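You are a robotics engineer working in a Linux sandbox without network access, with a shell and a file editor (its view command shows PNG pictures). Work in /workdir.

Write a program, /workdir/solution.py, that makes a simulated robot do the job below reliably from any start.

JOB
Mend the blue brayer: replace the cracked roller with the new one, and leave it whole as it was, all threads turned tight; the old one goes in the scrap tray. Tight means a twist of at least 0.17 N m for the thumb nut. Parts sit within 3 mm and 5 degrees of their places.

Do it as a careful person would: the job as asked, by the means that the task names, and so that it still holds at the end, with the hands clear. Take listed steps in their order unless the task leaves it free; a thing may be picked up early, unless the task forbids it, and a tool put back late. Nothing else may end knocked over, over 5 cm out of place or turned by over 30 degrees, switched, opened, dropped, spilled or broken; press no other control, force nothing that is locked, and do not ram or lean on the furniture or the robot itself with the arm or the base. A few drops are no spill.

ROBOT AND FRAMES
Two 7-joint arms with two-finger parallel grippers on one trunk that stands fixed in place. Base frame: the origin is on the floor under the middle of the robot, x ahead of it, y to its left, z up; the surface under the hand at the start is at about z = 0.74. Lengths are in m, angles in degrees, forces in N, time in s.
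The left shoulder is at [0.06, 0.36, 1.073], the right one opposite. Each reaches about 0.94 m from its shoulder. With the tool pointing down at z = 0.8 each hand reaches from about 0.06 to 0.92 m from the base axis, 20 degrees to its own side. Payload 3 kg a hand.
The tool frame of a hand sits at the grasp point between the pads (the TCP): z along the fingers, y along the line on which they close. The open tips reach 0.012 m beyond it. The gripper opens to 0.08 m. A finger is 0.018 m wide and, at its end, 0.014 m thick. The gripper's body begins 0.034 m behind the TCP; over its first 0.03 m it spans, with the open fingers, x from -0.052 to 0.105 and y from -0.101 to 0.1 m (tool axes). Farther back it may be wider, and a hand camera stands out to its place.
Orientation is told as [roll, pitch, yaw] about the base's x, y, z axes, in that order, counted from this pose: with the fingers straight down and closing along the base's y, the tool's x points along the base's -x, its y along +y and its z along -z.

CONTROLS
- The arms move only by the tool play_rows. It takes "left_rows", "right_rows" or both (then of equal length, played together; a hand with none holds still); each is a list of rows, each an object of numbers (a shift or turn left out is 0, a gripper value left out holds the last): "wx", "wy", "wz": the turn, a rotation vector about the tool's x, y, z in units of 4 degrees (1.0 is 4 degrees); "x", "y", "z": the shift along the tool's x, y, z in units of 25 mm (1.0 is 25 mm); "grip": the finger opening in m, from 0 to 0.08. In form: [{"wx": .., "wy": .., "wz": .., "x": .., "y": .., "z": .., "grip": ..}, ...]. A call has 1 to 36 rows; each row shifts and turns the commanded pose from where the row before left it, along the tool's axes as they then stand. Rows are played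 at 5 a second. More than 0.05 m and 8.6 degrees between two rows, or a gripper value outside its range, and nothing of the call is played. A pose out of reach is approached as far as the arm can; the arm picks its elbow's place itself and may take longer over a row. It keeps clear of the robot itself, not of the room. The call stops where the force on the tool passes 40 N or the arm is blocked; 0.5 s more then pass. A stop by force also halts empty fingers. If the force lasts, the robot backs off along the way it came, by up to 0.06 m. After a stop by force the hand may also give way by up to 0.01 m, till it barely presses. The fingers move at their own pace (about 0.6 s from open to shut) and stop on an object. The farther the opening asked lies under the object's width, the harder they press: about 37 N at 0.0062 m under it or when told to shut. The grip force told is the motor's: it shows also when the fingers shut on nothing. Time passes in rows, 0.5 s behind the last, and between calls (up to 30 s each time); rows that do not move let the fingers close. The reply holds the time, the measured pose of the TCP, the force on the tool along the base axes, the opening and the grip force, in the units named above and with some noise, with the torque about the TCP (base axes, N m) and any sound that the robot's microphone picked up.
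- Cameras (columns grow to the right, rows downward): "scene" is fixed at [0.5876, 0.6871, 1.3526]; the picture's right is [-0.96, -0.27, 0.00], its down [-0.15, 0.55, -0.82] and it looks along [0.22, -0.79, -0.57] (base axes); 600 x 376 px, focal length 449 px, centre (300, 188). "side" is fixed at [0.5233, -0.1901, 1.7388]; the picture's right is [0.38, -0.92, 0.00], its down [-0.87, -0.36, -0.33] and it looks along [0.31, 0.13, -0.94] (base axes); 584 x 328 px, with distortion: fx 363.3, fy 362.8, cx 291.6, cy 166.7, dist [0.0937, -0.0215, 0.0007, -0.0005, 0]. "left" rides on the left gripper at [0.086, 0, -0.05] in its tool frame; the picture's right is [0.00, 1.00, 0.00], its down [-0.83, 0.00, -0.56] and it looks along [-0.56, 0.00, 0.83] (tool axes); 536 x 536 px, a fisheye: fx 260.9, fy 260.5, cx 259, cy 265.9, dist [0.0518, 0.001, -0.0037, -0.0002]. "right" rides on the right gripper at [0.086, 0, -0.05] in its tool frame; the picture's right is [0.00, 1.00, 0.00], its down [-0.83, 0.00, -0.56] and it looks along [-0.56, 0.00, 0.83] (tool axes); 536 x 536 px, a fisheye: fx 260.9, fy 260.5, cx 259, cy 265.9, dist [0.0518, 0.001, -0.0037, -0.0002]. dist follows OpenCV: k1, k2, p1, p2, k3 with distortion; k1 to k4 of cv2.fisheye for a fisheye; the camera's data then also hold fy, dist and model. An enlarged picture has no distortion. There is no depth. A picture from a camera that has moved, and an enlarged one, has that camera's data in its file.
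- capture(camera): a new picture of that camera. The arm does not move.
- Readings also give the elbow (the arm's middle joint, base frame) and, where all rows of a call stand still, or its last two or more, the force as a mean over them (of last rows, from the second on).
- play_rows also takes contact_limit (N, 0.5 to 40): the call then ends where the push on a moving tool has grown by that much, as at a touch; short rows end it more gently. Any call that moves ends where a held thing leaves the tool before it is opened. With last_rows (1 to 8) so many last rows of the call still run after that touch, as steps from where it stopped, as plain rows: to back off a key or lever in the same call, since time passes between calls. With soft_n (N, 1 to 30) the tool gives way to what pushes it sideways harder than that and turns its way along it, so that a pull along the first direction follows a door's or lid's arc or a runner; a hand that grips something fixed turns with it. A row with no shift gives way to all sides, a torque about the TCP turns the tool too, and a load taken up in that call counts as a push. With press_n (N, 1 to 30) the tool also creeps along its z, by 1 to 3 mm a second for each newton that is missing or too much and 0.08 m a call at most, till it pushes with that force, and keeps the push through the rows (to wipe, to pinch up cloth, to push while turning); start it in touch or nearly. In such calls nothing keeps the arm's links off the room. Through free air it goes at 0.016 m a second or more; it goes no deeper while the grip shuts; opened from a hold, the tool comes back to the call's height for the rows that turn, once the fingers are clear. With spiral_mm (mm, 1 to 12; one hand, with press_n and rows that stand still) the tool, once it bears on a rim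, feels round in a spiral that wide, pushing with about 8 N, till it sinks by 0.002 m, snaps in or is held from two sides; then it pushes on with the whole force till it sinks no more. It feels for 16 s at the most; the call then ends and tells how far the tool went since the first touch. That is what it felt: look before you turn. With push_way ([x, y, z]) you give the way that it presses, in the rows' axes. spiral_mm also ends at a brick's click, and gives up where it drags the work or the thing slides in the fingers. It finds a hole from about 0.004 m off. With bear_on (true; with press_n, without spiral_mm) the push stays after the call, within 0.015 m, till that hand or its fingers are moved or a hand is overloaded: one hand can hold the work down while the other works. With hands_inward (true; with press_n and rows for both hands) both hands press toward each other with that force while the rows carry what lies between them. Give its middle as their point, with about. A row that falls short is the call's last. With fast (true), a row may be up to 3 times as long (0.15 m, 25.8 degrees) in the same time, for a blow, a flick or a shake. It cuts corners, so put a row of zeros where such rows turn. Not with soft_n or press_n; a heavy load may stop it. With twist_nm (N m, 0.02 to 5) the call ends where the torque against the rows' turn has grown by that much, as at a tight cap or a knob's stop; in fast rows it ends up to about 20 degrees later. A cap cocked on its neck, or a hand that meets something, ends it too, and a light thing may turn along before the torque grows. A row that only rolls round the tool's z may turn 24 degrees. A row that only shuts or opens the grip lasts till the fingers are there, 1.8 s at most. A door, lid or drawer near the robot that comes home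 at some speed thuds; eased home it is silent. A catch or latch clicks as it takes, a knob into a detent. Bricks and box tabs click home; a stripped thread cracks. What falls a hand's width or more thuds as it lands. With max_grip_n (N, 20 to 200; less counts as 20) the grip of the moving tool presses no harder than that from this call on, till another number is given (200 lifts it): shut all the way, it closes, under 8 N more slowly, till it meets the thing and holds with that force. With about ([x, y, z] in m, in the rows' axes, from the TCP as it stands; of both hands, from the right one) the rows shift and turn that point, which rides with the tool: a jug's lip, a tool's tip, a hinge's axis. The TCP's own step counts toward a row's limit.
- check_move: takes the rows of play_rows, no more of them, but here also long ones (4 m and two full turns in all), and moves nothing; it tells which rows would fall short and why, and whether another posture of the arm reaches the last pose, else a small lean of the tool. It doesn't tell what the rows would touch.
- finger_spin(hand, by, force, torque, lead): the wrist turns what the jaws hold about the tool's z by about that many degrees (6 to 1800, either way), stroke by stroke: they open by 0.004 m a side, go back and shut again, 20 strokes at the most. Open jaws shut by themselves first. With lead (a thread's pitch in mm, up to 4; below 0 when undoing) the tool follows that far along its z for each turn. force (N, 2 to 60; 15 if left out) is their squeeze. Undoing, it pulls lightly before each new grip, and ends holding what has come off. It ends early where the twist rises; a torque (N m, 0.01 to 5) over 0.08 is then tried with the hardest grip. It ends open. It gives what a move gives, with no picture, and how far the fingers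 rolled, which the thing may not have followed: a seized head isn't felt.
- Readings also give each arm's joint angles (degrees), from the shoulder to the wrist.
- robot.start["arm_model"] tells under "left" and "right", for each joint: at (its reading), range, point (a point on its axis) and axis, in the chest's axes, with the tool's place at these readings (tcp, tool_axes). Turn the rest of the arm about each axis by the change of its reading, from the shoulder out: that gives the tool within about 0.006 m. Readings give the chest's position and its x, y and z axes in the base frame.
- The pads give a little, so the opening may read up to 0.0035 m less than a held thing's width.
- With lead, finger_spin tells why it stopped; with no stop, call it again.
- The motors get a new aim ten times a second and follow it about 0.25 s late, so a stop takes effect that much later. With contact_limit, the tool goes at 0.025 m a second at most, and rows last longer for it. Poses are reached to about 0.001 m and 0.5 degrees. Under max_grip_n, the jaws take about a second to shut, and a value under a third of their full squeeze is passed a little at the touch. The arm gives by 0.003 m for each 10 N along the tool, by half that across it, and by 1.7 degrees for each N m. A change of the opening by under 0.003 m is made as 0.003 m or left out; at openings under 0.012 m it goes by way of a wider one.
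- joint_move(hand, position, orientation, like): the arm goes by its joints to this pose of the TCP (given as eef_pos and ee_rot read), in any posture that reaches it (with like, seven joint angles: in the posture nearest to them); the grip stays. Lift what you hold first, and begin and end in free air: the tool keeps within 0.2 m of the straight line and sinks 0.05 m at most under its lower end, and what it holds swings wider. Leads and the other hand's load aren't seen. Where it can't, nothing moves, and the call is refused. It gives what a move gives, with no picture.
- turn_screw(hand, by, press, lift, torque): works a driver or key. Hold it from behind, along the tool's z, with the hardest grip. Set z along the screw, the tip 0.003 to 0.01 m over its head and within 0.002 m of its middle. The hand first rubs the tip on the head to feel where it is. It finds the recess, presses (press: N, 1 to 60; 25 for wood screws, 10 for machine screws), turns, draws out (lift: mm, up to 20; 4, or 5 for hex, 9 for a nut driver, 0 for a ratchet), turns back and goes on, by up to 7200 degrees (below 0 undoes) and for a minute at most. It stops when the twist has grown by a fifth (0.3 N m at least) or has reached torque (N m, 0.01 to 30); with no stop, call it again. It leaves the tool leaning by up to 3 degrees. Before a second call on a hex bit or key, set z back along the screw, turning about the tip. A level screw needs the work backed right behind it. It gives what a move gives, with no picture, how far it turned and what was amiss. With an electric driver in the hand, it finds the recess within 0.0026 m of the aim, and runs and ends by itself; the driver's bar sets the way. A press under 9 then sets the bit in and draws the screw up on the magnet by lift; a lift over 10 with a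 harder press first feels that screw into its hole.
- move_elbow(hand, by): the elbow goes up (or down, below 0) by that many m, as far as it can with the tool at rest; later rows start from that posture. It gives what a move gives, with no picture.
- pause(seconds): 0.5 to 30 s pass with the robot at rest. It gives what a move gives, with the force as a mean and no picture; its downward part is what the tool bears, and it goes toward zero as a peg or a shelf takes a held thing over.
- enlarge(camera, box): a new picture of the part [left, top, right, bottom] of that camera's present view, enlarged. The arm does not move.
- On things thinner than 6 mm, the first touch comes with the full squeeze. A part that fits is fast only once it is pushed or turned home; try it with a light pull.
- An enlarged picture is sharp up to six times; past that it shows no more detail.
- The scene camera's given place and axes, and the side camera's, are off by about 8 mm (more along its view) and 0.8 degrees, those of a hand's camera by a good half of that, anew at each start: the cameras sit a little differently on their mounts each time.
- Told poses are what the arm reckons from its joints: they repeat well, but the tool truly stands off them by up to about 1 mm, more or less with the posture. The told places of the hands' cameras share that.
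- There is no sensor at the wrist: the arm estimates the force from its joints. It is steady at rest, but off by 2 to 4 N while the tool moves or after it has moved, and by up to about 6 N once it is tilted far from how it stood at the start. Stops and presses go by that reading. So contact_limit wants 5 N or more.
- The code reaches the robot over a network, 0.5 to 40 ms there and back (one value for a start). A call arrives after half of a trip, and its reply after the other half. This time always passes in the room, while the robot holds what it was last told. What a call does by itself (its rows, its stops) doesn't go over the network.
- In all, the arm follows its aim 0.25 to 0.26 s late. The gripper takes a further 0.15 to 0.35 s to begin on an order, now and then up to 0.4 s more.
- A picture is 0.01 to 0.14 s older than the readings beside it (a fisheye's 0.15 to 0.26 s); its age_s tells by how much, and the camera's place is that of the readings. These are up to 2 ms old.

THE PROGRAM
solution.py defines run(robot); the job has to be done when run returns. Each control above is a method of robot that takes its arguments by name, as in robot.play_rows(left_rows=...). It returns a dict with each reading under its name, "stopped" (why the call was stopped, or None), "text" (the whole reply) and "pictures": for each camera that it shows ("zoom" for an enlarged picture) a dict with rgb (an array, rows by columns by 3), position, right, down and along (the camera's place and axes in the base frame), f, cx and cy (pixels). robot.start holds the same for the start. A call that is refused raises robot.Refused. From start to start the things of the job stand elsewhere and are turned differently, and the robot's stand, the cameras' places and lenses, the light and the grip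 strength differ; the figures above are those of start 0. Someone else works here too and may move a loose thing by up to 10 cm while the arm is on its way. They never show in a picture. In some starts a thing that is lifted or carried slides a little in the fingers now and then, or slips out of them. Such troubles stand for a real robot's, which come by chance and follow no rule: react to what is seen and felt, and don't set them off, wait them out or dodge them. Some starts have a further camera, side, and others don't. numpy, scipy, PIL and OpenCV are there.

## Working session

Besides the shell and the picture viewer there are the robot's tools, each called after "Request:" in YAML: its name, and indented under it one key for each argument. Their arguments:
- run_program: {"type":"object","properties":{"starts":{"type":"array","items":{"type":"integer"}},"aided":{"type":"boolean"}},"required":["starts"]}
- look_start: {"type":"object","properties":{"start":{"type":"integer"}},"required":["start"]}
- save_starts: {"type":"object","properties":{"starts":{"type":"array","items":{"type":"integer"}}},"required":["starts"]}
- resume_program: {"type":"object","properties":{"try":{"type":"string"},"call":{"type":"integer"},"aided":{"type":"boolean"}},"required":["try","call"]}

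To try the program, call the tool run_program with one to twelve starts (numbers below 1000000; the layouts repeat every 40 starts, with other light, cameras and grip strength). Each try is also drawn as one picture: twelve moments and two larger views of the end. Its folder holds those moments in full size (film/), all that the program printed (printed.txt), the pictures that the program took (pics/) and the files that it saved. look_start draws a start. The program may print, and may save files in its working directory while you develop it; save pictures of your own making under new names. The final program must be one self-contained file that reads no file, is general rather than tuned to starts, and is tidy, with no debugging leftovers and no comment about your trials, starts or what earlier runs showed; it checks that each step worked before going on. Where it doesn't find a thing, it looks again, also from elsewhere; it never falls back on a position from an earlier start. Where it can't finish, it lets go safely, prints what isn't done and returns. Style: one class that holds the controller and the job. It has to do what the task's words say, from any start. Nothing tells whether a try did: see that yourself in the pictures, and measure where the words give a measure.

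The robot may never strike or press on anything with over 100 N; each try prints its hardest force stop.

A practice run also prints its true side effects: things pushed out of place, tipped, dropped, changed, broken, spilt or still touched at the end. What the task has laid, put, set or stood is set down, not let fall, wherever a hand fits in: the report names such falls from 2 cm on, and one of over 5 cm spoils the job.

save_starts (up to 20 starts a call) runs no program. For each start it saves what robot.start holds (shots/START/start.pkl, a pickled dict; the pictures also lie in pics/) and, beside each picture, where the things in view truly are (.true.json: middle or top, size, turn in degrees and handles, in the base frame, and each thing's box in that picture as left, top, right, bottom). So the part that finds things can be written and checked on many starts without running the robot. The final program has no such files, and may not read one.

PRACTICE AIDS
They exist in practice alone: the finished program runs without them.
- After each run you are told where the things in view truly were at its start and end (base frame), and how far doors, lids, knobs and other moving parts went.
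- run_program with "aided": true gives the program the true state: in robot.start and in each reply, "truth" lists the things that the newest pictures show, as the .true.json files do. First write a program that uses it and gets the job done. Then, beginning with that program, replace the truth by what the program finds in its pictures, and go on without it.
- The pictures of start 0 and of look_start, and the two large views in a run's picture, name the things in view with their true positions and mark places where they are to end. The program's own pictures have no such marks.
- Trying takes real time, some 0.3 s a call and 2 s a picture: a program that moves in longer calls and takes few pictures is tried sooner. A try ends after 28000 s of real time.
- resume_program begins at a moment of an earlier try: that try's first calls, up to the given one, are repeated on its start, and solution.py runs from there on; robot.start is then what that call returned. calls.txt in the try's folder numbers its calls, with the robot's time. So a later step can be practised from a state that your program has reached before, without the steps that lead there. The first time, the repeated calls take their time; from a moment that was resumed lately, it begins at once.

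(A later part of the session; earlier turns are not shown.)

```bash
cd /workdir/src; sed -n 330,620p main.py
```

```text
    def measure_table(self, plan):
        """Finds the table's near edge and its right one, or how far the picture shows that it goes."""
        top = minimum_filter(plan.seen & (plan.light > -0.55), 3)
        ahead = np.abs(GROUND[0, :, 1] - plan.camera[1, 3]) < 0.15
        self.table["front"] = np.median(GROUND[top[:, ahead].argmax(0), 0, 0])
        beside = np.abs(GROUND[:, 0, 0] - self.table["front"] - 0.15) < 0.1
        self.table["right"] = np.median(GROUND[0, top[beside].argmax(1), 1])

    def scan(self, hand, items, measuring=False):
        """Searches what the hand's camera shows for the items."""
        view = self.capture(hand)
        plan = plan_view(view)
        if measuring:
            self.measure_table(plan)
        found = [item for item in items if self.spot(hand, view, plan, item)]
        for item in found[:-1]:         # what was found later may hide a part of these
            self.observe(hand, item)

    def survey(self, items, hands=None, lookouts=LOOKOUTS):
        """Looks for the items from one lookout after another till all are found."""
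        for item in items:
            item.place = None
        for index in range(len(lookouts["right"])):
            for hand in hands or self.free_hands():
                missing = [item for item in items if item.place is None]
                lookout = lookouts[hand][index]
                if missing and self.hand_room(hand, lookout, 0.08) > 0.03:
                    self.travel(hand, lookout)
                    self.scan(hand, missing, measuring=self.bench is None and lookout is LOOKOUTS["right"][0])

    def find(self, item, hands=None):
        """Looks for the item from all lookouts; a part that is not found upright on the bare table counts as fallen."""
        if item.place is not None:
            item.lost = item.place[:3, 3]
        if item.fallen:
            self.find_fallen(item)
        else:
            self.survey([item], hands)
            if item.lies and (item.place is None or least_gap([(item.bulk, item.place)], self.obstacles(item)) < -item.push):
                item.fallen = True
                return self.find(item)
        if item.place is None:
            raise RuntimeError(f"the {item.name} is nowhere to be seen")
        if item.fallen and item.part is not NUT and self.in_seat(item):
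            self.mount(item, True)

    def find_fallen(self, item):
        """Looks round where the part was lost, each time from another side first, and then from all lookouts."""
        self.release_brayer()
        item.place, hand = None, self.nearest_hand(item.lost)
        self.set_jaws(hand, 0.08)
        for turned in itertools.islice(self.sides, 2):
            if self.go_over(hand, np.r_[item.lost[:2], TABLE + 0.04], turned):
                self.scan(hand, [item])
            if item.place is not None:
                return
        self.survey([item])

    def confirm(self, hand, item):
        """Looks whether the item is where it should be. If not, it is found anew; the second time, as if it had fallen."""
        if self.observe(hand, item):
            item.missed = False
            return True
        item.fallen, item.missed = item.fallen or item.missed and bool(item.lies), True
        self.find(item)
        return False

    def go_over(self, hand, point, turned):
        """Takes the hand as near as it gets to a pose over the point, turned so far from its wrist's middle."""
        above = point + (0, 0, 0.11)
        for back in np.arange(0, 0.4, 0.01):
            tool = upright(above + back * (SHOULDER[hand] - above), middle_yaw(hand, above) + turned)
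            if reaches(hand, tool) and self.hand_room(hand, tool, self.gap(hand)) > 0.02:
                return self.travel(hand, tool)
        return False

    def look_closely(self, item):
        """Measures an item's place anew from close by."""
        hand = self.nearest_hand(item.place[:3, 3])
        if self.go_over(hand, item.place[:3, 3], next(self.sides)):
            self.confirm(hand, item)

    def calibrate(self, hand):
        """Finds how the hand's camera sits on its mount, by looking at the brayer from three sides."""
        item, sides = self.brayer, []
        item.place = flat(*item.place[:2, 3], yaw_of(item.place))
        for turned in (-80, 0, 80):
            if self.go_over(hand, carry(item.place, (0, -0.02, 0)), turned):
                if hand not in self.lens:
                    self.capture(hand)
                sides.append(self.look(hand, carry(item.place, item.part.points)))
                self.screen(sides[-1], item)
        for slack in ((7, 7, 5, 1, 1, 3), (2, 2, 2, 0.7, 0.7, 1)):
            seen = [(views, *fit(views, item.part, item.place, slack)) for views in sides]
            seen = [(views, place) for views, place, share in seen if share > 0.45]
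            if len(seen) < 2:
                return False
            place, correction = agree(seen, item.part, item.place, self.correction[hand])
            for view in (view for views in sides for view in views):
                view.camera = view.camera @ correction
            item.place, self.correction[hand] = place, self.correction[hand] @ correction
            self.eye[hand] = self.eye[hand] @ correction
        return len(seen) == len(sides)

    def calibrate_surely(self, hand):
        for _ in range(3):
            if self.calibrate(hand):
                return
            self.find(self.brayer)
        raise RuntimeError(f"the {hand} camera does not show the brayer clearly")

    # ------------------------------------------------------------ planning

    def mount(self, part, mounted):
        """Counts a part as one with the brayer, or as a thing of its own."""
        part.mounted, part.fallen = mounted, False
        part.place = None if mounted else self.brayer.place @ part.seat
        solids = FRAME + [solid for p in self.parts if p.mounted for solid in shifted(p.part.solids, p.seat)]
        self.brayer.part, self.brayer.bulk = shape(solids), shape(solids + HANDLE, pitch=0.006)
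        self.brayer.grips = WHOLE_GRIPS if all(p.mounted for p in self.nuts) else OPENED_GRIPS

    def obstacles(self, *ignored):
        return [(item.bulk, item.place) for item in self.things
                if item.place is not None and all(item is not other for other in ignored)]

    def hand_room(self, hand, tool, opening, *ignored):
        """The room that a hand has in this pose. The other hand counts where it will stay."""
        bodies = hand_bodies(tool, opening)
        if lowest(bodies) < 0.002 or self.steadied and not arms_apart({"left": self.tool("left"), "right": tool}, -0.016):
            return 0
        other = hand_bodies(self.tool("left"), self.gap("left")) if self.steadied else []
        return least_gap(bodies, self.obstacles(*ignored) + other)

    def hidden_share(self, hand, tool, item, place, *ignored):
        """How much of the item other things would hide from the hand's camera."""
        points = carry(place, item.part.bounds.mid + 0.6 * item.part.bounds.half * CORNERS)
        eye = (tool @ self.eye[hand])[:3, 3]
        return np.mean(np.any([hidden(body.solids, carry(inverse(at), points), carry(inverse(at), eye))
                               for body, at in self.obstacles(*ignored)], axis=0))

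    def table_room(self, item, place):
        """How far the item would lie from the table's edges."""
        return (carry(place, item.bulk.points)[:, :2] - (self.table["front"], self.table["right"])).min()

    def ways(self, item, place, among=None, opening=None, spins=None):
        """The hands and grips that suit the item at this place (None: in its seat), each with its best tool pose.

        among narrows the choice to the hands and grips of other ways, whose costs then add. The cheapest comes first.
        """
        among = plain_ways(self.free_hands(), item.grips) if among is None else among
        spins, ignored, opening = spins or item.spins, [item], item.opening if opening is None else opening
        if place is None:
            place, spins, ignored = self.seat_of(item), [np.eye(4)], [item, self.brayer]
            among = [way for way in among if any(way.grip is g for g in item.grips[:item.seat_grips])]
        found = []
        for way in among:
            tools = [place @ spin @ way.grip for spin in spins]
            choices = [way._replace(cost=way.cost + awkwardness(way.hand, tool), tool=tool) for tool in tools]
            best = way._replace(cost=np.inf)
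            for choice in sorted(choices, key=by_cost):
                stops = (choice.tool, backed(choice.tool, HOVER))
                if choice.cost < best.cost and all(reaches(way.hand, stop) for stop in stops):
                    room = min(gap_between(HAND, choice.tool, item.bulk, place),
                               *(self.hand_room(way.hand, stop, opening, *ignored) for stop in stops))
                    if room > item.room:
                        unseen = self.hidden_share(way.hand, stops[1], item, place, *ignored)
                        cost = choice.cost + 60 * max(0.012 - room, 0) + unseen
                        best = min(best, choice._replace(cost=cost), key=by_cost)
            if best.cost < np.inf:
                found.append(best)
        return sorted(found, key=by_cost)

    def seat_of(self, part):
        return self.brayer.place @ part.seat @ part.seat_spin

    def in_seat(self, part):
        seat = self.brayer.place @ part.seat
        return any(np.all(np.array(apart(seat, part.place @ spin)) < (0.003, 4)) for spin in part.spins)

    def on_stud(self, item):
        return (item.part is NUT and item is not self.load and not toppled(item, item.place)
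                and np.all(np.abs(item.place - self.seat_of(item))[:3, 3] < (0.004, 0.004, 0.009)))

    def scrap_place(self):
        return self.tray.place @ raised(self.old.rest, 0.004)

    def work_poses(self, bench):
        """The hands' poses, with their openings, that mending takes when the brayer stands at this place."""
        poses = [("left", bench @ HOLD, 0.05)]
        poses += [("right", bench @ p.seat @ p.seat_spin @ p.grips[0], p.opening) for p in (self.old, self.keeper)]
        return poses + [("right", bench @ part.seat @ upright((0, 0, NUT_LEVEL), part.first_yaw + turned), NUT_OPENING)
                        for part in self.nuts for turned in (0, STROKE / 2, STROKE)]

    def work_space(self, bench):
        return [(self.brayer.bulk, bench)] + [body for _, tool, opening in self.work_poses(bench)
                                              for body in hand_bodies(tool, opening)]

    def good_bench(self, bench, *ignored, spare=0.0):
        """Whether both arms can do their work with the brayer at this place."""
        others = self.obstacles(self.brayer, *ignored) + [(self.old.bulk, self.scrap_place())]
        poses = self.work_poses(bench)
        return (abs(yaw_of(bench)) < 36 and self.table_room(self.brayer, bench) > 0.008 + spare
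                and all(reaches(hand, tool, 0.006 + spare) for hand, tool, _ in poses)
                and reaches("left", bench @ HOLD_LOOK, spare)
                and all(arms_apart({"left": poses[0][1], "right": tool}, spare) for _, tool, _ in poses[1:])
                and least_gap(self.work_space(bench), others) > 0.004 + 1.5 * spare)

    def spare_parts(self):
        return [part for part in self.parts if not part.mounted and part is not self.old]

    def choose_bench(self):
        """The nearest good place for the brayer, if need be one that loose parts have to leave."""
        here = self.brayer.place
        if self.good_bench(here, spare=0.002 if self.bench is None else -0.001):
            return here
        benches = [flat(x, y, yaw) for x in np.arange(self.table["front"] + 0.08, 0.8, 0.01)
                   for y in np.arange(-0.26, 0.16, 0.01) for yaw in range(-25, 26, 5)]
        benches.sort(key=lambda bench: math.dist(here[:2, 3], bench[:2, 3]) + abs(yaw_of(bench)) / 2000)
        starts, loose = self.ways(self.brayer, here), self.spare_parts()
        for ignored, spare in (([], 0.006), (loose, 0.006), (loose, 0.002), (loose, 0)):
            for bench in benches:
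                if self.good_bench(bench, *ignored, spare=spare) and (ignored or self.ways(self.brayer, bench, starts)):
                    return bench
        raise RuntimeError("there is no room to mend the brayer")

    def spots(self, item, starts, ends):
        """Places on the table where one of the ways in starts can lay the item and one in ends can fetch it.

        The cheapest is near, roomy and easily reached. For a roller it is far from the table's edges, and for a part
        that goes into the brayer it is to the right of that. The way that lays the item is given with each.
        """
        here = (item.place if item.place is not None else self.seat_of(item))[:2, 3]
        shoulders = [SHOULDER[hand][:2] for hand in (starts[0].hand, ends[0].hand)]
        busy = [] if item is self.old or item is self.brayer else self.work_space(self.bench)
        front, right, run_out = self.table["front"], self.table["right"], 0.13 * (item.part is ROLLER)
        cells = [(0.3 * math.dist(here, (x, y)) + sum(2 * max(math.dist(s, (x, y)) - 0.7, 0) for s in shoulders)
                  + 25 * max(run_out - min(x - front, y - right), 0)
                  + (5 if busy and ends[0].hand == "right" and y > self.bench[1, 3] - 0.05 else 0), x, y)
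                 for x in np.arange(front + 0.03, 0.9, 0.02) for y in np.arange(right + 0.03, 0.25, 0.02)]
        others, options = self.obstacles(item), []
        for (cost, x, y), yaw in itertools.product(sorted(cells), range(0, min(item.period, 180), 30)):
            if options and (cost > min(options, key=by_cost).cost - 0.1 or len(options) > 50):
                break
            place = flat(x, y, yaw) @ item.rest
            body = [(item.bulk, place)]
            room = min(self.table_room(item, place) - 0.005, least_gap(body, others), least_gap(body, busy))
            laid = self.ways(item, place, starts) if room > 0.007 else []
            fetched = self.ways(item, place, ends) if laid else []
            if fetched:
                way = next(way for way in starts if way.hand == laid[0].hand and way.grip is laid[0].grip)
                cost += laid[0].cost + fetched[0].cost + 10 * (0.04 - room) + 100 * max(0.013 - room, 0)
                if item.part is ROLLER:     # it had better not face the front edge
                    cost += 0.3 * abs(place[1, 0])
                if item.part is NUT:
                    cost += 3 * self.risk(item, [self.seat_of(item)[:2, 3], place[:2, 3]])
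                options.append(SimpleNamespace(cost=cost, place=place, way=way))
        return options

    def free_spot(self, item, starts, ends):
        """The best of the spots; failing those, one where the hand can change its grip."""
        regrips = plain_ways([starts[0].hand], item.grips)
        for laying, fetching in ((shortlist(starts), shortlist(ends)), (starts, ends), (starts, regrips)):
            options = self.spots(item, laying, fetching)
            if options:
                return min(options, key=by_cost)
        raise RuntimeError(f"there is no room to lay the {item.name} down")

    # ------------------------------------------------------------ handling

    def close_on(self, hand, tool, width, opening):
        """Goes in from the last look and grips; backs out again if what it meets is not what was seen."""
        self.steer(hand, backed(tool, HOVER))
        if self.ease(hand, tool) < 0.003:
            self.play(hand, [{"grip": 0}])
            if abs(self.gap(hand) - width) < 0.004:
                return True
        self.back_out(hand, opening)
        return False

    def back_out(self, hand, opening):
        self.load = None
        self.set_jaws(hand, opening)
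        self.glide(hand, [backed(self.tool(hand), HOVER)], 0.012)

    def approach(self, hand, tool, opening, item, lookout=None):
        """Goes near a grip for a last look, and gives the corrected grip; None if that is to be planned again."""
        before = item.place
        self.set_jaws(hand, opening)
        self.travel(hand, backed(tool, HOVER) if lookout is None else lookout)
        if not self.confirm(hand, item):
            return None
```

```bash
cd /workdir/src; sed -n 620,960p main.py; cat mk.sh; ls
```

```text
            return None
        self.observe_neighbours(hand, item)
        shift, angle = apart(before, item.place)
        tool = item.place @ inverse(before) @ tool
        fits = reaches(hand, tool, -0.005) and self.hand_room(hand, tool, opening, item) > item.room - 0.0005
        return tool if fits and shift < 0.012 and angle < 8 else None

    def take(self, item, way):
        """Grips the item. False if that is to be planned again."""
        tool = self.approach(way.hand, way.tool, item.opening, self.brayer if item.mounted else item)
        if tool is None:
            return False
        if not self.close_on(way.hand, tool, item.width, item.opening):
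            item.room += 0.001
            return False
        if item.mounted:
            self.mount(item, False)
        if item is self.brayer and self.home is None:
            self.home = item.place
        self.load, self.carrier, self.grasp, item.fallen = item, way.hand, inverse(way.grip), False
        return True

    def regard_load(self, *more):
        """Measures how the load sits in the fingers. The pictures, which also show the further points, are given back."""
        hand, item = self.carrier, self.load
        views = self.look(hand, np.concatenate([carry(item.place, item.part.points), *more]))
        if self.match(views, item, (2, 1, 2, 1, 4, 1), self.tool(hand)):
            self.grasp = inverse(self.tool(hand)) @ item.place
        return views

    def retrieve(self):
        """Finds what has slipped out of the fingers."""
        hand, item = self.carrier, self.load
        self.back_out(hand, item.opening)
        item.fallen = bool(item.lies)
        self.find(item)
        return False

    def held_ways(self, place):
        """The way, if there is one, in which the load can be laid at this place as it is held."""
        return self.ways(self.load, place, [Way(self.carrier, inverse(self.grasp), 0)])

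    def lay(self, place):
        """Sets the load down at this place, lets go and looks where it lies. False if it slips out before."""
        hand, item, ways = self.carrier, self.load, self.held_ways(place)
        if not ways:
            return False
        aim = ways[0].tool @ self.grasp
        if not self.travel(hand, raised(ways[0].tool, 0.012)):
            return self.retrieve()
        self.regard_load()
        if self.hand_room(hand, aim @ inverse(self.grasp), item.width, item) <= 0:     # it has turned in the fingers
            aim = ways[0].tool @ self.grasp
            aim = raised(aim, lowest([(item.bulk, place)]) - lowest([(item.bulk, aim)]))
        self.steer(hand, raised(aim, 0.01) @ inverse(self.grasp))
        self.ease(hand, raised(aim, -0.0015) @ inverse(self.grasp))
        self.back_out(hand, item.opening)
        item.place = place
        self.confirm(hand, item)
        return True

    def scrap(self):
        """Lays the load in the tray, with a look at that before and after."""
        for way in self.held_ways(self.scrap_place()):
            if not self.travel(self.carrier, raised(way.tool, HOVER)):
                return self.retrieve()
            self.confirm(self.carrier, self.tray)
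        if self.lay(self.scrap_place()):
            self.look_closely(self.tray)

    def shift_room(self, item, way, opening, shift):
        """The least room that an item and the hand on it have while they slide and turn (x, y, yaw) on the table."""
        room = 0.04
        for part in (1, 0.5, 0.75, 0.25):
            motion = sliding(way.tool, part * np.array(shift))
            if room > 0 and reaches(way.hand, motion @ way.tool):
                room = min(room, least_gap([(item.bulk, raised(motion @ item.place, 0.004))], self.obstacles(item)),
                           self.hand_room(way.hand, motion @ way.tool, opening, item),
                           self.table_room(item, motion @ item.place) - 0.01)
            else:
                return 0
        return room

    def shift_plans(self, item, grips, opening, shifts):
        """Those of the shifts that one of the grips can make; the cheapest bring the item to where it can be gripped."""
        plans = []
        for way in self.ways(item, item.place, plain_ways(self.free_hands(), grips), opening):
            for shift in map(np.array, shifts):
                room, place = self.shift_room(item, way, opening, shift), sliding(way.tool, shift) @ item.place
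                after = self.ways(item, place) if room > 0.002 else []
                gain = math.dist(SHOULDER[way.hand], item.place[:3, 3]) - math.dist(SHOULDER[way.hand], place[:3, 3])
                if after or room > 0.002 and gain > 0.01:
                    cost = after[0].cost + 3 * math.hypot(*shift[:2]) + abs(shift[2]) / 300 if after else 10 - 20 * gain
                    cost += 60 * max(0.008 - room, 0)
                    plans.append(SimpleNamespace(cost=cost, way=way, opening=opening, shift=shift))
        return plans

    def roll(self, item, hand, tool, shift):
        """Rolls a roller under the shut fingertips, which go twice as far as it does."""
        start, end = (backed(sliding(tool, times * shift) @ tool, 0.008) for times in (-0.5, 1.5))
        path = [start] + line(hand, start, end, 0.003)
        self.glide(hand, [backed(start, HOVER - 0.008), start], 0.012)
        self.call("play_rows", **{hand + "_rows": [{}] * 8 + list(map(row, path, path[1:]))}, press_n=6)
        item.place = sliding(tool, shift) @ item.place
        self.back_out(hand, 0)

    def drag(self, item, hand, tool, shift):
        """Draws a roller along the table by its axle's end."""
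        if self.close_on(hand, tool, 0.006, AXLE_OPENING):
            self.ease(hand, sliding(tool, shift) @ tool)
            item.place = self.tool(hand) @ inverse(tool) @ item.place
            self.back_out(hand, AXLE_OPENING)

    def shift_roller(self, item):
        """Moves a roller that lies too far off for a proper grip, or too near to something. False if it cannot."""
        across = [(*(length * item.place[:2, 1]), 0) for length in (0.018, -0.018, 0.027, -0.027)]
        nearer = list(itertools.product(np.arange(-0.08, 0.001, 0.02), np.arange(-0.06, 0.061, 0.02), range(-45, 46, 15)))
        plans = self.shift_plans(item, TIPS_ON_ROLLER, 0, across)
        if all(plan.cost > 5 for plan in plans):
            plans += self.shift_plans(item, AXLE_GRIPS, AXLE_OPENING, nearer)
        plan = min(plans, key=by_cost, default=None)
        tool = plan and self.approach(plan.way.hand, plan.way.tool, plan.opening, item)
        if tool is not None:
            (self.drag if plan.opening else self.roll)(item, plan.way.hand, tool, plan.shift)
            self.confirm(plan.way.hand, item)
        return plan is not None

    def tip_up(self, item):
        """Takes a fallen nut to a free spot and lays it as near upright as the hand can lean. False if no grip suits it."""
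        grips = [(grasp, 8 * max(0.9 - righted(item, grasp)[2, 2], 0) + 0.003 / bite)
                 for grasp, bite in head_grips(item.place)]
        ways = [Way(hand, *costed) for hand in self.free_hands() for costed in grips]
        for way in self.ways(item, item.place, ways, spins=[np.eye(4)])[:10]:
            upright_ways = plain_ways([way.hand], item.grips)
            spot = self.free_spot(item, upright_ways, upright_ways).place
            places = [spot @ turn("z", yaw) @ righted(item, way.grip) for yaw in range(0, 360, 30)]
            laid = [(end.cost, place) for place in places for end in self.ways(item, place, [way])]
            if laid:
                if self.take(item, way):
                    item.fallen = True
                    self.lay(min(laid, key=operator.itemgetter(0))[1])
                return True
        return False

    def make_room(self, item, looked):
        """Where no grip suits an item, it is shifted or looked at anew; after that, the brayer is taken from beside it."""
        if item.part is ROLLER and self.shift_roller(item):
            return
        if looked and item is not self.brayer and not item.mounted and item.place[2, 3] < TABLE + 0.028 and gap_between(
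                item.bulk, item.place, self.brayer.bulk, self.brayer.place) < 0.025:
            self.release_brayer()
            self.set_aside(self.brayer, plain_ways(SIDE, self.brayer.grips))
        self.look_closely(item)

    def set_aside(self, item, ends):
        """Lays the item on a free spot from which one of the given ways can fetch it."""
        for attempt in range(2 * TRIES):
            if self.load:
                if self.lay(self.free_spot(item, [Way(self.carrier, inverse(self.grasp), 0)], ends).place):
                    return
                continue
            starts = [] if toppled(item, item.place) else self.ways(item, item.place)
            if not starts:
                if not (item.part is NUT and self.tip_up(item)):
                    self.make_room(item, looked=attempt > 0)
                continue
            starts = [way for way in starts if way.hand == ends[0].hand] or starts
            spot = self.free_spot(item, starts, ends)
            if self.take(item, spot.way) and self.lay(spot.place):
                return
        raise RuntimeError(f"the {item.name} would not be set aside")

    def goal_of(self, item):
        """Where an item is to end; None stands for a part's seat in the brayer."""
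        return self.scrap_place() if item is self.old else self.home if item is self.brayer else None

    def delivered(self, item):
        goal = self.goal_of(item)
        if goal is None or self.load or item.mounted:
            return goal is None and item.mounted
        if item is self.old:
            return np.all(np.abs(offset(goal, item.place)[:3]) < (0.07, 0.045, 0.008))
        return np.all(np.array(apart(goal, item.place)) < (0.015, 8))

    def bring(self, item):
        """Takes the item to its goal, by way of a free spot if no one grip suits both ends."""
        for _ in range(2 * TRIES):
            if self.delivered(item):
                return
            if self.on_stud(item):
                self.reach_nut(item)
                self.screw_down(item)
                continue
            goal = self.goal_of(item)
            if goal is None:
                self.steady_brayer()
            elif item.mounted:
                self.bench_brayer()
            ends = self.ways(item, goal, plain_ways(SIDE, item.grips) if self.load else None)
            if not ends:
                raise RuntimeError(f"no hand can put the {item.name} where it belongs")
            starts = self.held_ways(goal) if self.load else self.ways(item, item.place, ends)
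            if not starts and not self.ways(item, item.place):
                self.release_brayer()
            if not starts:
                self.set_aside(item, ends)
            elif self.load or self.take(item, starts[0]):
                self.insert() if goal is None else self.scrap() if item is self.old else self.lay(goal)
        raise RuntimeError(f"the {item.name} would not go where it belongs")

    # ------------------------------------------------------------ work on the brayer

    def sight_seat(self, part, views):
        """Corrects the brayer's place from views of the part's seat."""
        return self.match(views, self.brayer, (1.5, 1.5, 0, 0, 0, 0.5), self.brayer.place @ part.seat)

    def seat_points(self, part):
        around = part.part.bounds.half + (0.012, 0.012, 0)
        return carry(self.brayer.place @ part.seat, part.part.bounds.mid + around * CORNERS)

    def insert(self):
        """Lowers the load into its seat: a roller into its slots, the keeper or a nut onto the studs."""
        part = self.load

        def over(height):
            return raised(self.seat_of(part), height) @ inverse(self.grasp)

        def height():
            return part.place[2, 3] - self.seat_of(part)[2, 3]

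        if not self.travel("right", over(part.hovers[0])):
            return self.retrieve()
        for attempt in range(4):
            for hover in part.hovers:
                self.steer("right", over(hover))
                if self.slipped():
                    return self.retrieve()
                self.sight_seat(part, self.regard_load(self.seat_points(part)))
                self.steer("right", over(hover))
            if part.part is not NUT:
                self.ease("right", over(-0.001))
            if part.part is not ROLLER and not self.slipped() and height() > part.sunk + 0.005 * (part.part is KEEPER):
                self.call("play_rows", right_rows=[{}] * 2, press_n=5, spiral_mm=3 + attempt / 2)
            if self.slipped():
                return self.retrieve()
            if height() < part.sunk:
                break
            self.glide("right", [raised(self.tool("right"), part.hovers[0] - height())], 0.006)
        else:
            raise RuntimeError(f"the {part.name} does not go into its seat")
        if part.part is NUT:
            return self.screw_down(part)
        self.back_out("right", part.opening)
        self.mount(part, True)
        if not self.seated("right", part):
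            part.fallen = True
            self.find(part)

    def seated(self, hand, part):
        """Looks whether a mounted part sits as it should; if not, it counts as loose again."""
        views = self.look(hand, self.seat_points(part))
        self.sight_seat(part, views)
        self.mount(part, False)
        if self.match(views, part, (1, 1, 1.5, 1, 1, 1)) and self.in_seat(part):
            self.mount(part, True)
        return part.mounted

    def roll_to(self, yaw, step=24):
        """Rows that roll the upright right hand to this yaw in the brayer's axes."""
        return rolls(yaw_of(self.brayer.place) + yaw - lean_and_yaw("right", self.tool("right"))[1], step)

    def open_round(self, part, yaw):
        """Rows that open the right hand, centre it on a nut and roll it to this yaw."""
        tool = self.tool("right")
        centred = upright(raised(self.seat_of(part), NUT_LEVEL)[:3, 3], lean_and_yaw("right", tool)[1])
        path = [tool] + line("right", tool, centred, 0.008)
        return [{"grip": NUT_OPENING}, *map(row, path, path[1:]), *self.roll_to(yaw), {}]

    def regrip(self, part, yaw, *more):
        """Grips a nut anew at this yaw, or as near to it as the arm gets. False if the nut is not felt."""
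        self.renew_hold(part)
        if self.play("right", [*self.open_round(part, yaw), {"grip": 0}, *more]):
            self.play("right", [{"grip": 0}])
        return abs(self.gap("right") - part.width) < 0.004

    def nut_rise(self, part):
        """How high a nut stands over its seat, as it looks from between the open fingers; None if it is not there."""
        rise = part.place[2, 3] - self.seat_of(part)[2, 3]
        for yaw in (90, 60, 120):
            self.play("right", self.open_round(part, yaw))
            views = self.look("right", self.seat_points(part))
            self.sight_seat(part, views)
            part.place = raised(self.seat_of(part), rise)
            if self.match(views, part, (0.3, 0.3, 2, 0, 0, 0)):
                return part.place[2, 3] - self.seat_of(part)[2, 3]
        self.back_out("right", NUT_OPENING)
        self.find(part)
        return None

    def reach_nut(self, part):
        """Steadies the brayer and brings the open fingers round a nut on its stud."""
        self.mount(part, True)
        self.steady_brayer()
        on_nut = part.seat @ upright((0, 0, NUT_LEVEL), 90)
        for _ in range(TRIES):
            tool = self.approach("right", self.brayer.place @ on_nut, NUT_OPENING, self.brayer)
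            if tool is not None:
                self.steer("right", backed(tool, HOVER))
                if self.ease("right", tool) < 0.003:
                    return self.mount(part, False)
                self.back_out("right", NUT_OPENING)
        raise RuntimeError(f"the fingers do not get round the {part.name}")

    def renew_hold(self, part):
        """Grips the handle anew once it has crept in the fingers; failing that, both hands begin afresh."""
        hold = self.brayer.place @ HOLD
        if self.gap("left") < HANDLE_WIDTH - 0.0015 or self.tool("left")[2, 3] > hold[2, 3] + 0.0045:
            self.steadied = False
            self.set_jaws("left", 0.05)
            self.steadied = self.close_on("left", hold, HANDLE_WIDTH, 0.05)
        if not self.steadied:
            self.back_out("right", NUT_OPENING)
            self.reach_nut(part)

    def turn_up(self, part, strokes):
        for _ in range(strokes):
            if self.regrip(part, part.first_yaw):
                self.play("right", self.roll_to(part.first_yaw + STROKE))

    def unscrew(self, part):
        """Turns a nut off its stud and ends holding it."""
        self.reach_nut(part)
        for strokes in (0, 3, STROKES_TO_FREE - 1, 4, 4, 4, 6):
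            self.turn_up(part, strokes)
            rise = self.nut_rise(part)
            if rise is None:
                return
            if not strokes:
                part.tight_rise = rise
            elif rise - part.tight_rise > FREE_RISE - 0.001 and self.lift_off(part):
                return
#!/bin/bash
# mk.sh [UPTO] [state.pkl]  -> debug build ; mk.sh final -> final build
cd /workdir/src
if [ "$1" = final ]; then python3 build.py geo.py parts.py fit.py find.py plan.py main.py; exit; fi
python3 build.py geo.py parts.py fit.py find.py plan.py main.py debug.py
echo "UPTO=${1:-None}" >> ../solution.py
if [ -n "$2" ]; then echo "RESUME='$(base64 -w0 $2)'" >> ../solution.py; python3 -c "
import pickle;print('resume at call',pickle.load(open('$2','rb'))[1]['n'])"; fi
python3 -c "import sys;sys.path.insert(0,'/workdir');import solution"
a.txt
allmock.sh
am0.txt
am1.txt
b.txt
build.py
c41_0.pkl
c41_1.pkl
corr6.npy
data.py
dbg.py
debug.py
dims.json
dims2.json
e1.py
e10.py
e11.py
e12.py
e13.py
e14.py
e15.py
e16.py
e17.py
e18.py
e19.py
e2.py
e3.py
e4.py
e5.py
e6.py
e7.py
e8.py
e9.py
ed.py
find.py
fit.py
geo.py
layouts.pkl
m.txt
m0.txt
m1.txt
m_1000.txt
m_base.txt
m_old.txt
main.py
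mk.sh
mock.py
o0.txt
o1.txt
old
parts.py
plan.py
sum.sh
t1.py
t10.py
t11.py
t12.py
t13.py
t14.py
t15.py
t16.py
t17.py
t18.py
t19.py
t2.py
t20.py
t21.py
t22.py
t23.py
t24.py
t25.py
t26.py
t27.py
t28.py
t29.py
t3.py
t30.py
t31.py
t32.py
t33.py
t34.py
t35.py
t36.py
t37.py
t38.py
t39.py
t4.py
t40.py
t41.py
t42.py
t43.py
t44.py
t45.py
t46.py
t47.py
t5.py
t6.py
t7.py
t8.py
t9.py
vw.py
x17.py
x18.py
x19.py
x20.py
x21.py
x22.py
x23.py
x24.py
x25.py
x26.py
xarm.py
xctl.py
```

```bash
cd /workdir/src; sed -n 960,1200p main.py; cat debug.py; cat sum.sh
```

```text
                return
        raise RuntimeError(f"the {part.name} does not come off")

    def lift_off(self, part):
        """Lifts a nut a little, and looks whether the brayer stays behind."""
        self.play("right", [{"grip": 0}])
        down = self.tool("right")
        self.load, self.carrier = part, "right"
        self.grasp = inverse(down) @ raised(self.seat_of(part), FREE_RISE)
        if self.ease("right", raised(down, 0.008)) < 0.003 and not self.slipped():
            views = self.look("right", self.seat_points(part))
            self.screen(views, self.brayer)
            seat = self.brayer.place @ part.seat
            flat_share = fit(views, self.brayer.part, self.brayer.place, (1, 1, 0, 0, 0, 0.5), seat)[1]
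            if flat_share > fit(views, self.brayer.part, raised(self.brayer.place, 0.007), (1, 1, 1, 1, 1, 0.5), seat)[1]:
                return True
        self.ease("right", down)
        self.load = None
        return False

    def turn_down(self, part, strokes, loose):
        """Turns a nut down. While it is loose, that goes quickly and with a slight push, so that its thread takes."""
        push, step = ([{"z": 0.028}], 24) if loose else ([], 12)
        for _ in range(strokes):
            if self.regrip(part, part.first_yaw + STROKE, *push):
                self.play("right", self.roll_to(part.first_yaw, step))

    def resists(self, part):
        """Whether a nut meets a short stroke with the twist of a tight one."""
        return (self.regrip(part, part.first_yaw + STROKE)
                and "torque" in (self.play("right", rolls(-40, 8), twist_nm=TIGHT_TWIST) or ""))

    def screw_down(self, part):
        """Turns a nut that sits on its stud's tip till it is tight.

        The twist is read only roughly. So the nut gets a little more turn than its height asks for, in which the
        fingers slip on it; then it has to be seen down, and to resist three times.
        """
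        if self.load:
            self.play("right", [{"z": 0.028}, *self.roll_to(part.first_yaw, 16)])
        self.load, part.place = None, raised(self.seat_of(part), FREE_RISE)
        before, lacking = math.inf, math.inf
        for _ in range(10):
            rise = self.nut_rise(part)
            if rise is None:
                return
            rise -= part.tight_rise
            if lacking <= 0 and rise < 0.001 and all(self.resists(part) for _ in range(3)):
                self.back_out("right", NUT_OPENING)
                self.mount(part, True)
                return
            if rise > max(before - 0.0005, 0.0015):         # it has not come down, so its thread is begun again
                self.turn_up(part, 4)
            strokes = max(math.ceil((rise + 0.0008) / STROKE_RISE), 1)
            self.turn_down(part, min(strokes, 7), loose=rise > 0.003)
            before, lacking = rise, strokes - 7
        raise RuntimeError(f"the {part.name} does not get tight")

    # ------------------------------------------------------------ the job

    def look_round(self):
        self.survey([self.board], lookouts=OUTLOOKS)
        self.find(self.brayer)
        self.calibrate_surely("left")
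        self.find(self.tray, ["left", "right"])
        self.calibrate_surely("right")
        self.brayer.slack = LYING
        self.travel("right", OUTLOOKS["right"][0])
        self.survey([self.board], lookouts=OUTLOOKS)
        self.survey([self.new, self.cradle])
        if self.new.place is None:
            self.find(self.new)

    def ready(self, part):
        """Whether a loose part lies out of the way of the work, and so that the right hand can fetch it."""
        body = [(part.bulk, part.place)]
        return (least_gap(body, self.work_space(self.bench)) > 0.005 and part.place[1, 3] < self.bench[1, 3] - 0.03
                and not toppled(part, part.place) and not (part.fallen and least_gap(body, self.obstacles(part)) < 0.005)
                and bool(self.ways(part, part.place, seat_ways(part))))

    def bench_brayer(self):
        """Brings the brayer, and the loose parts that go into it, to where the work can be done."""
        for _ in range(TRIES):
            self.bench = self.choose_bench()
            for part in sorted(self.spare_parts(), key=lambda part: not part.fallen):
                if not self.ready(part):
                    self.set_aside(part, seat_ways(part))
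            if self.bench is self.brayer.place:
                return
            ways = self.ways(self.brayer, self.brayer.place, self.ways(self.brayer, self.bench))
            if ways and self.take(self.brayer, ways[0]):
                self.lay(self.bench)
        raise RuntimeError("the brayer cannot be placed for the work")

    def steady_brayer(self):
        for _ in range(TRIES):
            if self.steadied:
                return
            self.bench_brayer()
            tool = self.approach("left", self.bench @ HOLD, 0.05, self.brayer, self.bench @ HOLD_LOOK)
            self.steadied = tool is not None and self.close_on("left", tool, HANDLE_WIDTH, 0.05)
        raise RuntimeError("the brayer cannot be held for the work")

    def release_brayer(self):
        if self.steadied:
            self.rest("right")
            self.steadied = False
            self.back_out("left", 0.05)

    def open_brayer(self):
        for part in self.nuts:
            self.unscrew(part)
            self.set_aside(part, seat_ways(part))
        self.steady_brayer()
        self.set_aside(self.keeper, seat_ways(self.keeper))
        self.release_brayer()

    def scrap_old_roller(self):
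        self.bring(self.old)

    def close_brayer(self):
        for part in (self.new, self.keeper, *self.nuts):
            self.bring(part)
        self.release_brayer()

    def put_brayer_back(self):
        if self.home is not None:
            self.bring(self.brayer)

    def withdraw(self):
        """Sets down whatever is held, lets go and takes both hands away."""
        if self.load:
            hand, item = self.carrier, self.load
            self.ease(hand, raised(self.tool(hand), -lowest([(item.bulk, item.place)])))
            self.back_out(hand, item.opening)
        elif self.steadied:
            self.back_out("right", max(self.gap("right"), NUT_OPENING))
        if self.steadied:
            self.steadied = False
            self.back_out("left", 0.05)
        for hand in ("right", "left"):
            self.follow(hand, REST[hand])

    def run(self):
        steps = [(self.look_round, "find the things"), (self.open_brayer, "take the thumb nuts and the keeper plate off"),
                 (self.scrap_old_roller, "put the cracked roller in the scrap tray"),
                 (self.close_brayer, "fit the new roller, the keeper plate and the thumb nuts"),
                 (self.put_brayer_back, "put the brayer back")]
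        try:
            while steps:
                steps[0][0]()
                steps.pop(0)
            print("The brayer is mended and the cracked roller lies in the scrap tray.")
        except Exception as trouble:        # whatever has gone wrong, the hands are to let go safely
            print(f"Stopped: {trouble}. Not done: {'; '.join(name for _, name in steps)}.")
        try:
            self.withdraw()
        except (RuntimeError, self.robot.Refused) as trouble:
            print(f"The hands are not fully withdrawn: {trouble}.")


def run(robot):
    Mender(robot).run()
from main import *
import pickle,base64,time,traceback,sys
np.set_printoptions(suppress=True,precision=1,linewidth=220)
VERBOSE=None; SEED=0; CHAOS=None; STRESS={}; UPTO=None; RESUME=None; SAVE=True; LOG=None
def show(p): return '-' if p is None else '%s%s'%(np.round(p[:3,3]*1000,1),np.round(Rotation.from_matrix(p[:3,:3]).as_euler('xyz',degrees=True),1))
_fit=fit; FITS=[]
def fit(views,part,place,slack,pivot=None):
    out=_fit(views,part,place,slack,pivot); FITS.append((place,slack,pivot,*out)); return out
class Logged(Mender):
    n=0; depth=0; k=0
    def say(s,*a): print('%4d %6.1f'%(s.n,s.readings['time_s'])+' '*s.depth,*a,file=LOG,flush=True)
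    def call(s,control,**a):
        if control=='joint_move': s.say('joint_move',a['hand'],s.readings[a['hand']+'_joint angles'])
        rep=super().call(control,**a); s.n+=1
        if VERBOSE and VERBOSE[0]<=s.n<=VERBOSE[1]: s.say('v',control,len(a.get('right_rows',[])),show(s.tool('right')),[s.readings[k] for k in ('right_finger_gap','right_gripper_force','right_contact_force','right_ft_torque','left_finger_gap','left_contact_force','right_joint angles')],[l for l in rep['text'].split('\\n') if 'sound' in l or 'hear' in l])
        if VERBOSE and s.n>VERBOSE[1]: raise RuntimeError('enough')
        if control=='joint_move': s.say('   ->',rep['stopped'],s.readings[a['hand']+'_joint angles'],s.readings[a['hand']+'_eef_pos'])
        extra=[l for l in rep['text'].split('\n') if l.strip() and 'joints allow' not in l and 'stops so far' not in l and l.split(':')[0].split('_')[0] not in('left','right','time','chest position','chest axes','left joints','right joints')]
        if control=='play_rows' and (rep['stopped'] or extra):
            s.say('!',{k:v for k,v in a.items() if 'rows' not in k},rep['stopped'],[e[:200] for e in extra],'F',rep['right_contact_force'],rep['left_contact_force'],'T',rep['right_ft_torque'])
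        return rep
    def follow(s,hand,goal):
        if CHAOS and s.load and s.load.name.split()[-1] in CHAOS and s.drops.get(s.load.name,0)<CHAOS[s.load.name.split()[-1]] and s.rng.random()<.5:
            s.drops[s.load.name]=s.drops.get(s.load.name,0)+1
            path=[s.tool(hand)]
            for g in s.route(hand,goal): path+=line(hand,path[-1],g,.016)
            rows=[row(a,b) for a,b in zip(path,path[1:])]; k=int(s.rng.integers(2,len(rows)+1)) if len(rows)>2 else len(rows)
            rows=rows[:k+2]; rows[k-1]['grip']=s.load.width+.008
            s.play(hand,rows); s.say('INJECTED slip',k,len(path),show(s.load.place)); s.play(hand,[{'z':-1}]); s.play(hand,[{'grip':0}])
            return False
        return super().follow(hand,goal)
    def sight_seat(s,part,views):
        out=super().sight_seat(part,views)
        if CHAOS and s.load and s.drops.get('seat'+s.load.name,0)<CHAOS.get('seat',0) and s.rng.random()<(.5 if s.load.part is NUT else .15):
            s.drops['seat'+s.load.name]=1+s.drops.get('seat'+s.load.name,0)
            s.play('right',[{'grip':s.load.width+.008},{}]); s.say('INJECTED slip over seat',show(s.load.place)); s.play('right',[{'z':-1.2}]); s.play('right',[{'grip':0}])
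        return out
    def truth(s,item):
        name={'brayer':'brayer frame','instruction board':'leaflet'}.get(item.name,item.name.replace('near ','').replace('far ',''))
        T=[t for t in s.readings.get('truth',[]) if t['name']==name and 'centre' in t]
        if not T or item.place is None: return ''
        c={'brayer frame':(0,.042,.026),'keeper plate':(0,-.022,.010),'thumb nut':(0,0,.008),'scrap tray':(0,0,.015),'roller cradle':(0,0,.018)}.get(name,(0,0,0))
        p=carry(item.place,c) if name!='leaflet' else carry(item.place@turn('y',-27),(.0965,0,.13))
        t=min(T,key=lambda t:np.linalg.norm(p-t['centre']))
        return 'err%s yaw %.1f/%s tilt %s'%(np.round((p-t['centre'])*1000,1),yaw_of(item.place),t['yaw'],t['tilt'])
    def keep(s,views,item,tag,extra=None):
        if not SAVE or not views: return
        s.k+=1; name='v%03d_%d_%s_%s'%(s.k,s.n,item.name.replace(' ',''),tag)
        pickle.dump(dict(views=[dict(lens={k:v for k,v in v.lens.items() if k!='rgb'},jpg=cv2.imencode('.jpg',v.rgb,[1,96])[1],camera=v.camera,screens=v.screens,fingers=v.fingers) for v in views],
            part=item.part,name=item.name,fits=list(FITS),place=item.place,truth=s.readings.get('truth'),extra=extra),open(name+'.pkl','wb'))
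    def match(s,views,item,slack,pivot=None,**k):
        before=item.place; FITS.clear(); ok=super().match(views,item,slack,pivot,**k)
        st=offset(before,item.place)
        s.say('match',item.name,len(views),ok,'share',[round(f[-1],2) for f in FITS],'step',np.r_[st[:3]*1000,np.degrees(st[3:])],s.truth(item)); s.keep(views,item,'match'); return ok
    def spot(s,hand,view,plan,item):
        FITS.clear(); t=time.process_time(); ok=super().spot(hand,view,plan,item)
        s.say('spot',hand,item.name,ok,show(item.place),s.truth(item),'cpu %.1f'%(time.process_time()-t),sorted([round(f[-1],2) for f in FITS])[::-1][:8]); s.keep([view],item,'spot',s.table); return ok
    def look(s,hand,points):
        views=super().look(hand,points); s.looks=getattr(s,'looks',[])+[views]; s.looks=s.looks[-6:]; return views
    def spot_fallen(s,hand,view,plan,item):
        s.looks=[]; ok=super().spot_fallen(hand,view,plan,item); s.keep([view]+sum(s.looks,[]),item,'fallen',dict(table=s.table,obstacles=s.obstacles(item),lost=item.lost,sizes=[len(l) for l in s.looks])); return ok
    def best_lie(s,views,item,place):
        p,sh=super().best_lie(views,item,place); keep=item.place; item.place=p
        s.say('lie',item.name,len(views),'share %.2f'%sh,None if p is None else (np.round(carry(p,item.part.bounds.mid)*1000),'tilt %.0f'%math.degrees(math.acos(np.clip(p[2,2],-1,1)))),s.truth(item)); item.place=keep
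        FITS.clear()
        if keep is not None: s.keep(views,item,'lie',dict(table=s.table,obstacles=s.obstacles(item),found=p))
        return p,sh
    def stress(s,item,count):
        s.release_brayer()
        for k in range(count):
            s.say('------------ DROP',k,item.name); n=s.n; t0=s.readings['time_s']; R=s.rng
            try:
                for _ in range(5):
                    if s.load or s.take(item,s.ways(item,item.place,plain_ways(['right'],item.grips))[0]): break
                for _ in range(500):
                    u=R.random(); g=1 if item.part is NUT else 1.6
                    p=carry(s.brayer.place,(R.uniform(-.08,.07)*g,R.uniform(-.08*g,.02),0)) if u<.55 else (s.cradle if u<.65 and s.cradle.place is not None else s.new if u<.75 and item is not s.new else s.brayer).place[:3,3]+R.uniform(-.12,.12,3)*(1,1,0)
                    lean=R.choice([0,0,15,30,45,-20]) if item.part is NUT else R.choice([0,0,10])
                    t=upright((*p[:2],TABLE+.03),R.uniform(-40,120))@turn('y',lean)
                    if p[0]<s.table['front']+.085*g or p[1]>.12 or not reaches('right',raised(t,.06),.02) or not reaches('right',t,.02): continue
                    for lift in np.arange(0,.1,.004):
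                        B=hand_bodies(raised(t,lift),item.opening)+[(item.bulk,raised(t,lift)@s.grasp)]
                        if lowest(B)>.009 and least_gap(B,s.obstacles(item))>.008: break
                    else: continue
                    t=raised(t,lift+(R.uniform(0,.015) if item.part is NUT else 0))
                    if math.dist(t[:2,3],s.board.place[:2,3])>.1 and least_gap(B,[(s.board.bulk,s.board.place)])>.039: break
                if not s.travel('right',t): s.say('NATURAL slip')
                else:
                    v=R.normal(size=2)*.3; s.play('right',[{'grip':item.width+.008,'x':v[0]*.5,'y':v[1]*.2}]); s.say('INJECTED',show(s.load.place)); s.play('right',[{'z':-.4}])
                s.retrieve(); first=s.truth(item)
                s.set_aside(item,seat_ways(item) if item is not s.old else plain_ways(['right'],item.grips))
                s.say('RESULT ok',item.name,'first:',first,'| end:',s.truth(item),'calls',s.n-n,'time %.0f'%(s.readings['time_s']-t0))
            except Exception:
                s.say('RESULT FAIL',item.name,traceback.format_exc().strip().split('\n')[-1],[(t['centre'],t['tilt']) for t in s.readings.get('truth',[]) if t['name'] in item.name]); traceback.print_exc(file=LOG); raise
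    def calibrate(s,hand):
        FITS.clear(); ok=super().calibrate(hand); s.say('calib',hand,ok,show(s.correction[hand]),[round(f[-1],2) for f in FITS],s.truth(s.brayer),s.table); return ok
    def steer(s,hand,goal):
        n=s.n; super().steer(hand,goal); st=offset(goal,s.tool(hand))
        if np.linalg.norm(st[:3])>.0006: s.say('steer miss',s.n-n,np.r_[st[:3]*1000,np.degrees(st[3:])])
    def state(s):
        return dict(n=s.n,places=[i.place for i in s.things],mounted=[i.mounted for i in s.things],extra=[{k:v for k,v in vars(i).items() if k in('tight_rise',)} for i in s.things],
            lens={h:{**l,'rgb':np.zeros((l['rgb'].shape[0],1,0))} for h,l in s.lens.items()},readings={k:v for k,v in s.readings.items() if k not in('pictures','arm_model','truth')},
            **{k:getattr(s,k) for k in('eye','correction','table','steadied','home','bench')})
    def restore(s,d):
        for i,m,e in zip(s.things,d['mounted'],d['extra']): i.mounted=m; vars(i).update(e)
        s.brayer.place=d['places'][s.things.index(s.brayer) if 0 else 2]; s.mount(s.old,s.old.mounted)
        for i,p in zip(s.things,d['places']): i.place=p
        for k in('n','lens','eye','correction','table','steadied','home','bench'): setattr(s,k,d[k])
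        s.readings={**d['readings'],**s.readings}
    def run(s):
        steps=[s.look_round,s.steady_brayer]
        for p in s.nuts: steps.append(lambda p=p:(s.unscrew(p),s.set_aside(p,seat_ways(p))))
        steps+=[lambda:(s.steady_brayer(),s.set_aside(s.keeper,seat_ways(s.keeper)),s.release_brayer()),s.scrap_old_roller,s.steady_brayer]
        for p in (s.new,s.keeper,*s.nuts): steps.append(lambda p=p:s.bring(p))
        steps+=[s.release_brayer,s.put_brayer_back]
        first=0; s.drops={}; s.rng=np.random.default_rng(int(s.readings['pictures']['left']['rgb'].sum()) if 'left' in s.readings.get('pictures',{}) else SEED)
        if RESUME: first,d=pickle.loads(base64.b64decode(RESUME)); s.restore(d)
        try:
            for i in range(first,UPTO or len(steps)):
                pickle.dump((i,s.state()),open('state%02d.pkl'%i,'wb')); s.say('=========== STEP',i,'cpu %.0f'%time.process_time(),s.readings['left_joint angles'],s.readings['right_joint angles']); steps[i]()
                for name,count in STRESS.get(i,()): s.stress({'nut':s.nuts[0],'keeper':s.keeper,'new':s.new}[name],count)
            pickle.dump((i+1,s.state()),open('state%02d.pkl'%(i+1),'wb')); s.say('ALL DONE'); print('done')
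        except Exception: s.say('FAILED'); traceback.print_exc(file=LOG); print('FAILED step',i,'call',s.n,traceback.format_exc().strip().split('\n')[-1])
        s.depth=0
        if not UPTO: s.withdraw()
def brief(a):
    if isinstance(a,np.ndarray) and a.shape==(4,4): return show(a)
    if isinstance(a,Way): return 'Way(%s,%s)'%(a.hand,show(a.tool) if a.tool is not None else '')
    if isinstance(a,(list,tuple)): return '[%s]'%','.join(map(brief,a[:2]))
    if isinstance(a,(float,np.floating)): return '%.4f'%a
    return getattr(a,'name',None) or ('' if isinstance(a,(dict,SimpleNamespace)) else str(a))
def traced(name,enter):
    def f(s,*a,**k):
        if enter: s.say(name,*map(brief,a))
        s.depth+=1
        try: out=getattr(Mender,name)(s,*a,**k)
        finally: s.depth-=1
        if not enter: s.say(name,*map(brief,a[:2]),'->',brief(out),'gaps',s.gap('left'),s.gap('right'),'F',s.readings['right_contact_force'])
        elif out is not None: s.say(name,'->',brief(out))
        return out
    setattr(Logged,name,f)
for name in 'take lay scrap set_aside bring insert unscrew screw_down find retrieve shift_roller roll drag look_closely reach_nut tip_up make_room'.split(): traced(name,True)
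for name in 'choose_bench ease close_on seated nut_rise lift_off turn_down resists'.split(): traced(name,False)
def run(robot):
    global LOG
    LOG=open('log.txt','w'); Logged(robot).run(); LOG.close()
#!/bin/bash
# sum.sh RUN : short digest of the logs of a batch
for d in /workdir/runs/$1_start*; do echo "## $(basename $d) $(grep -c . $d/log.txt)"; grep -E "$2" $d/log.txt | cut -c1-${3:-170}; done
```

```bash
cd /workdir/src && ./mk.sh None && tail -2 ../solution.py
```

```text
    LOG=open('log.txt','w'); Logged(robot).run(); LOG.close()
UPTO=None
```

Request:
run_program:
  starts: [540,543]
  aided: true

```text
start 540: the program ran to its end; ended at 1141 s after 616 calls; force stops 0; side effects: none; picture: runs/052_start540/film.png
truly, at the start (base frame, m): brayer frame middle [0.76, -0.094, 0.766], turned 31.0 degrees; new roller middle [0.899, -0.327, 0.77], turned -19.0 degrees; keeper plate middle [0.793, -0.15, 0.786], turned 31.0 degrees; thumb nut middle [0.739, -0.156, 0.789], turned 31.0 degrees; thumb nut middle [0.825, -0.105, 0.789], turned 31.0 degrees; cracked roller middle [0.803, -0.166, 0.77], turned 31.0 degrees; scrap top [0.81, 0.2, 0.744], turned -87.0 degrees; scrap tray middle [0.81, 0.2, 0.755], turned -87.0 degrees; roller cradle middle [0.886, -0.365, 0.758], turned -19.0 degrees
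truly, at the end (base frame, m): brayer frame middle [0.76, -0.093, 0.766], turned 31.0 degrees; new roller middle [0.803, -0.165, 0.77], turned 31.0 degrees; keeper plate middle [0.794, -0.149, 0.786], turned 31.0 degrees; thumb nut middle [0.739, -0.155, 0.789], turned -6.0 degrees; thumb nut middle [0.825, -0.104, 0.789], turned 42.0 degrees; cracked roller middle [0.81, 0.201, 0.766], turned 3.0 degrees; scrap top [0.81, 0.2, 0.744], turned -87.0 degrees; roller cradle middle [0.886, -0.365, 0.758], turned -19.0 degrees; scrap tray middle [0.81, 0.2, 0.755], turned -87.0 degrees
done

start 543: the program ran to its end; ended at 1254 s after 674 calls; force stops 0; side effects: none; picture: runs/052_start543/film.png
truly, at the start (base frame, m): brayer frame middle [0.663, -0.11, 0.766], turned -35.0 degrees; new roller middle [0.866, -0.151, 0.762], turned 91.0 degrees; keeper plate middle [0.626, -0.163, 0.786], turned -35.0 degrees; thumb nut middle [0.598, -0.115, 0.789], turned -35.0 degrees; thumb nut middle [0.68, -0.173, 0.789], turned -35.0 degrees; cracked roller middle [0.615, -0.179, 0.77], turned -35.0 degrees; scrap top [0.71, 0.2, 0.744], turned -87.0 degrees; roller cradle middle [0.71, -0.34, 0.758], turned 0.0 degrees; scrap tray middle [0.71, 0.2, 0.755], turned -87.0 degrees
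truly, at the end (base frame, m): brayer frame middle [0.663, -0.109, 0.766], turned -35.0 degrees; new roller middle [0.615, -0.178, 0.77], turned -35.0 degrees; keeper plate middle [0.627, -0.162, 0.786], turned -35.0 degrees; thumb nut middle [0.598, -0.115, 0.789], turned -51.0 degrees; thumb nut middle [0.68, -0.172, 0.789], turned -23.0 degrees; cracked roller middle [0.711, 0.203, 0.766], turned 3.0 degrees; scrap top [0.711, 0.203, 0.744], turned -87.0 degrees; roller cradle middle [0.71, -0.34, 0.758], turned 0.0 degrees; scrap tray middle [0.711, 0.203, 0.755], turned -87.0 degrees
done
```

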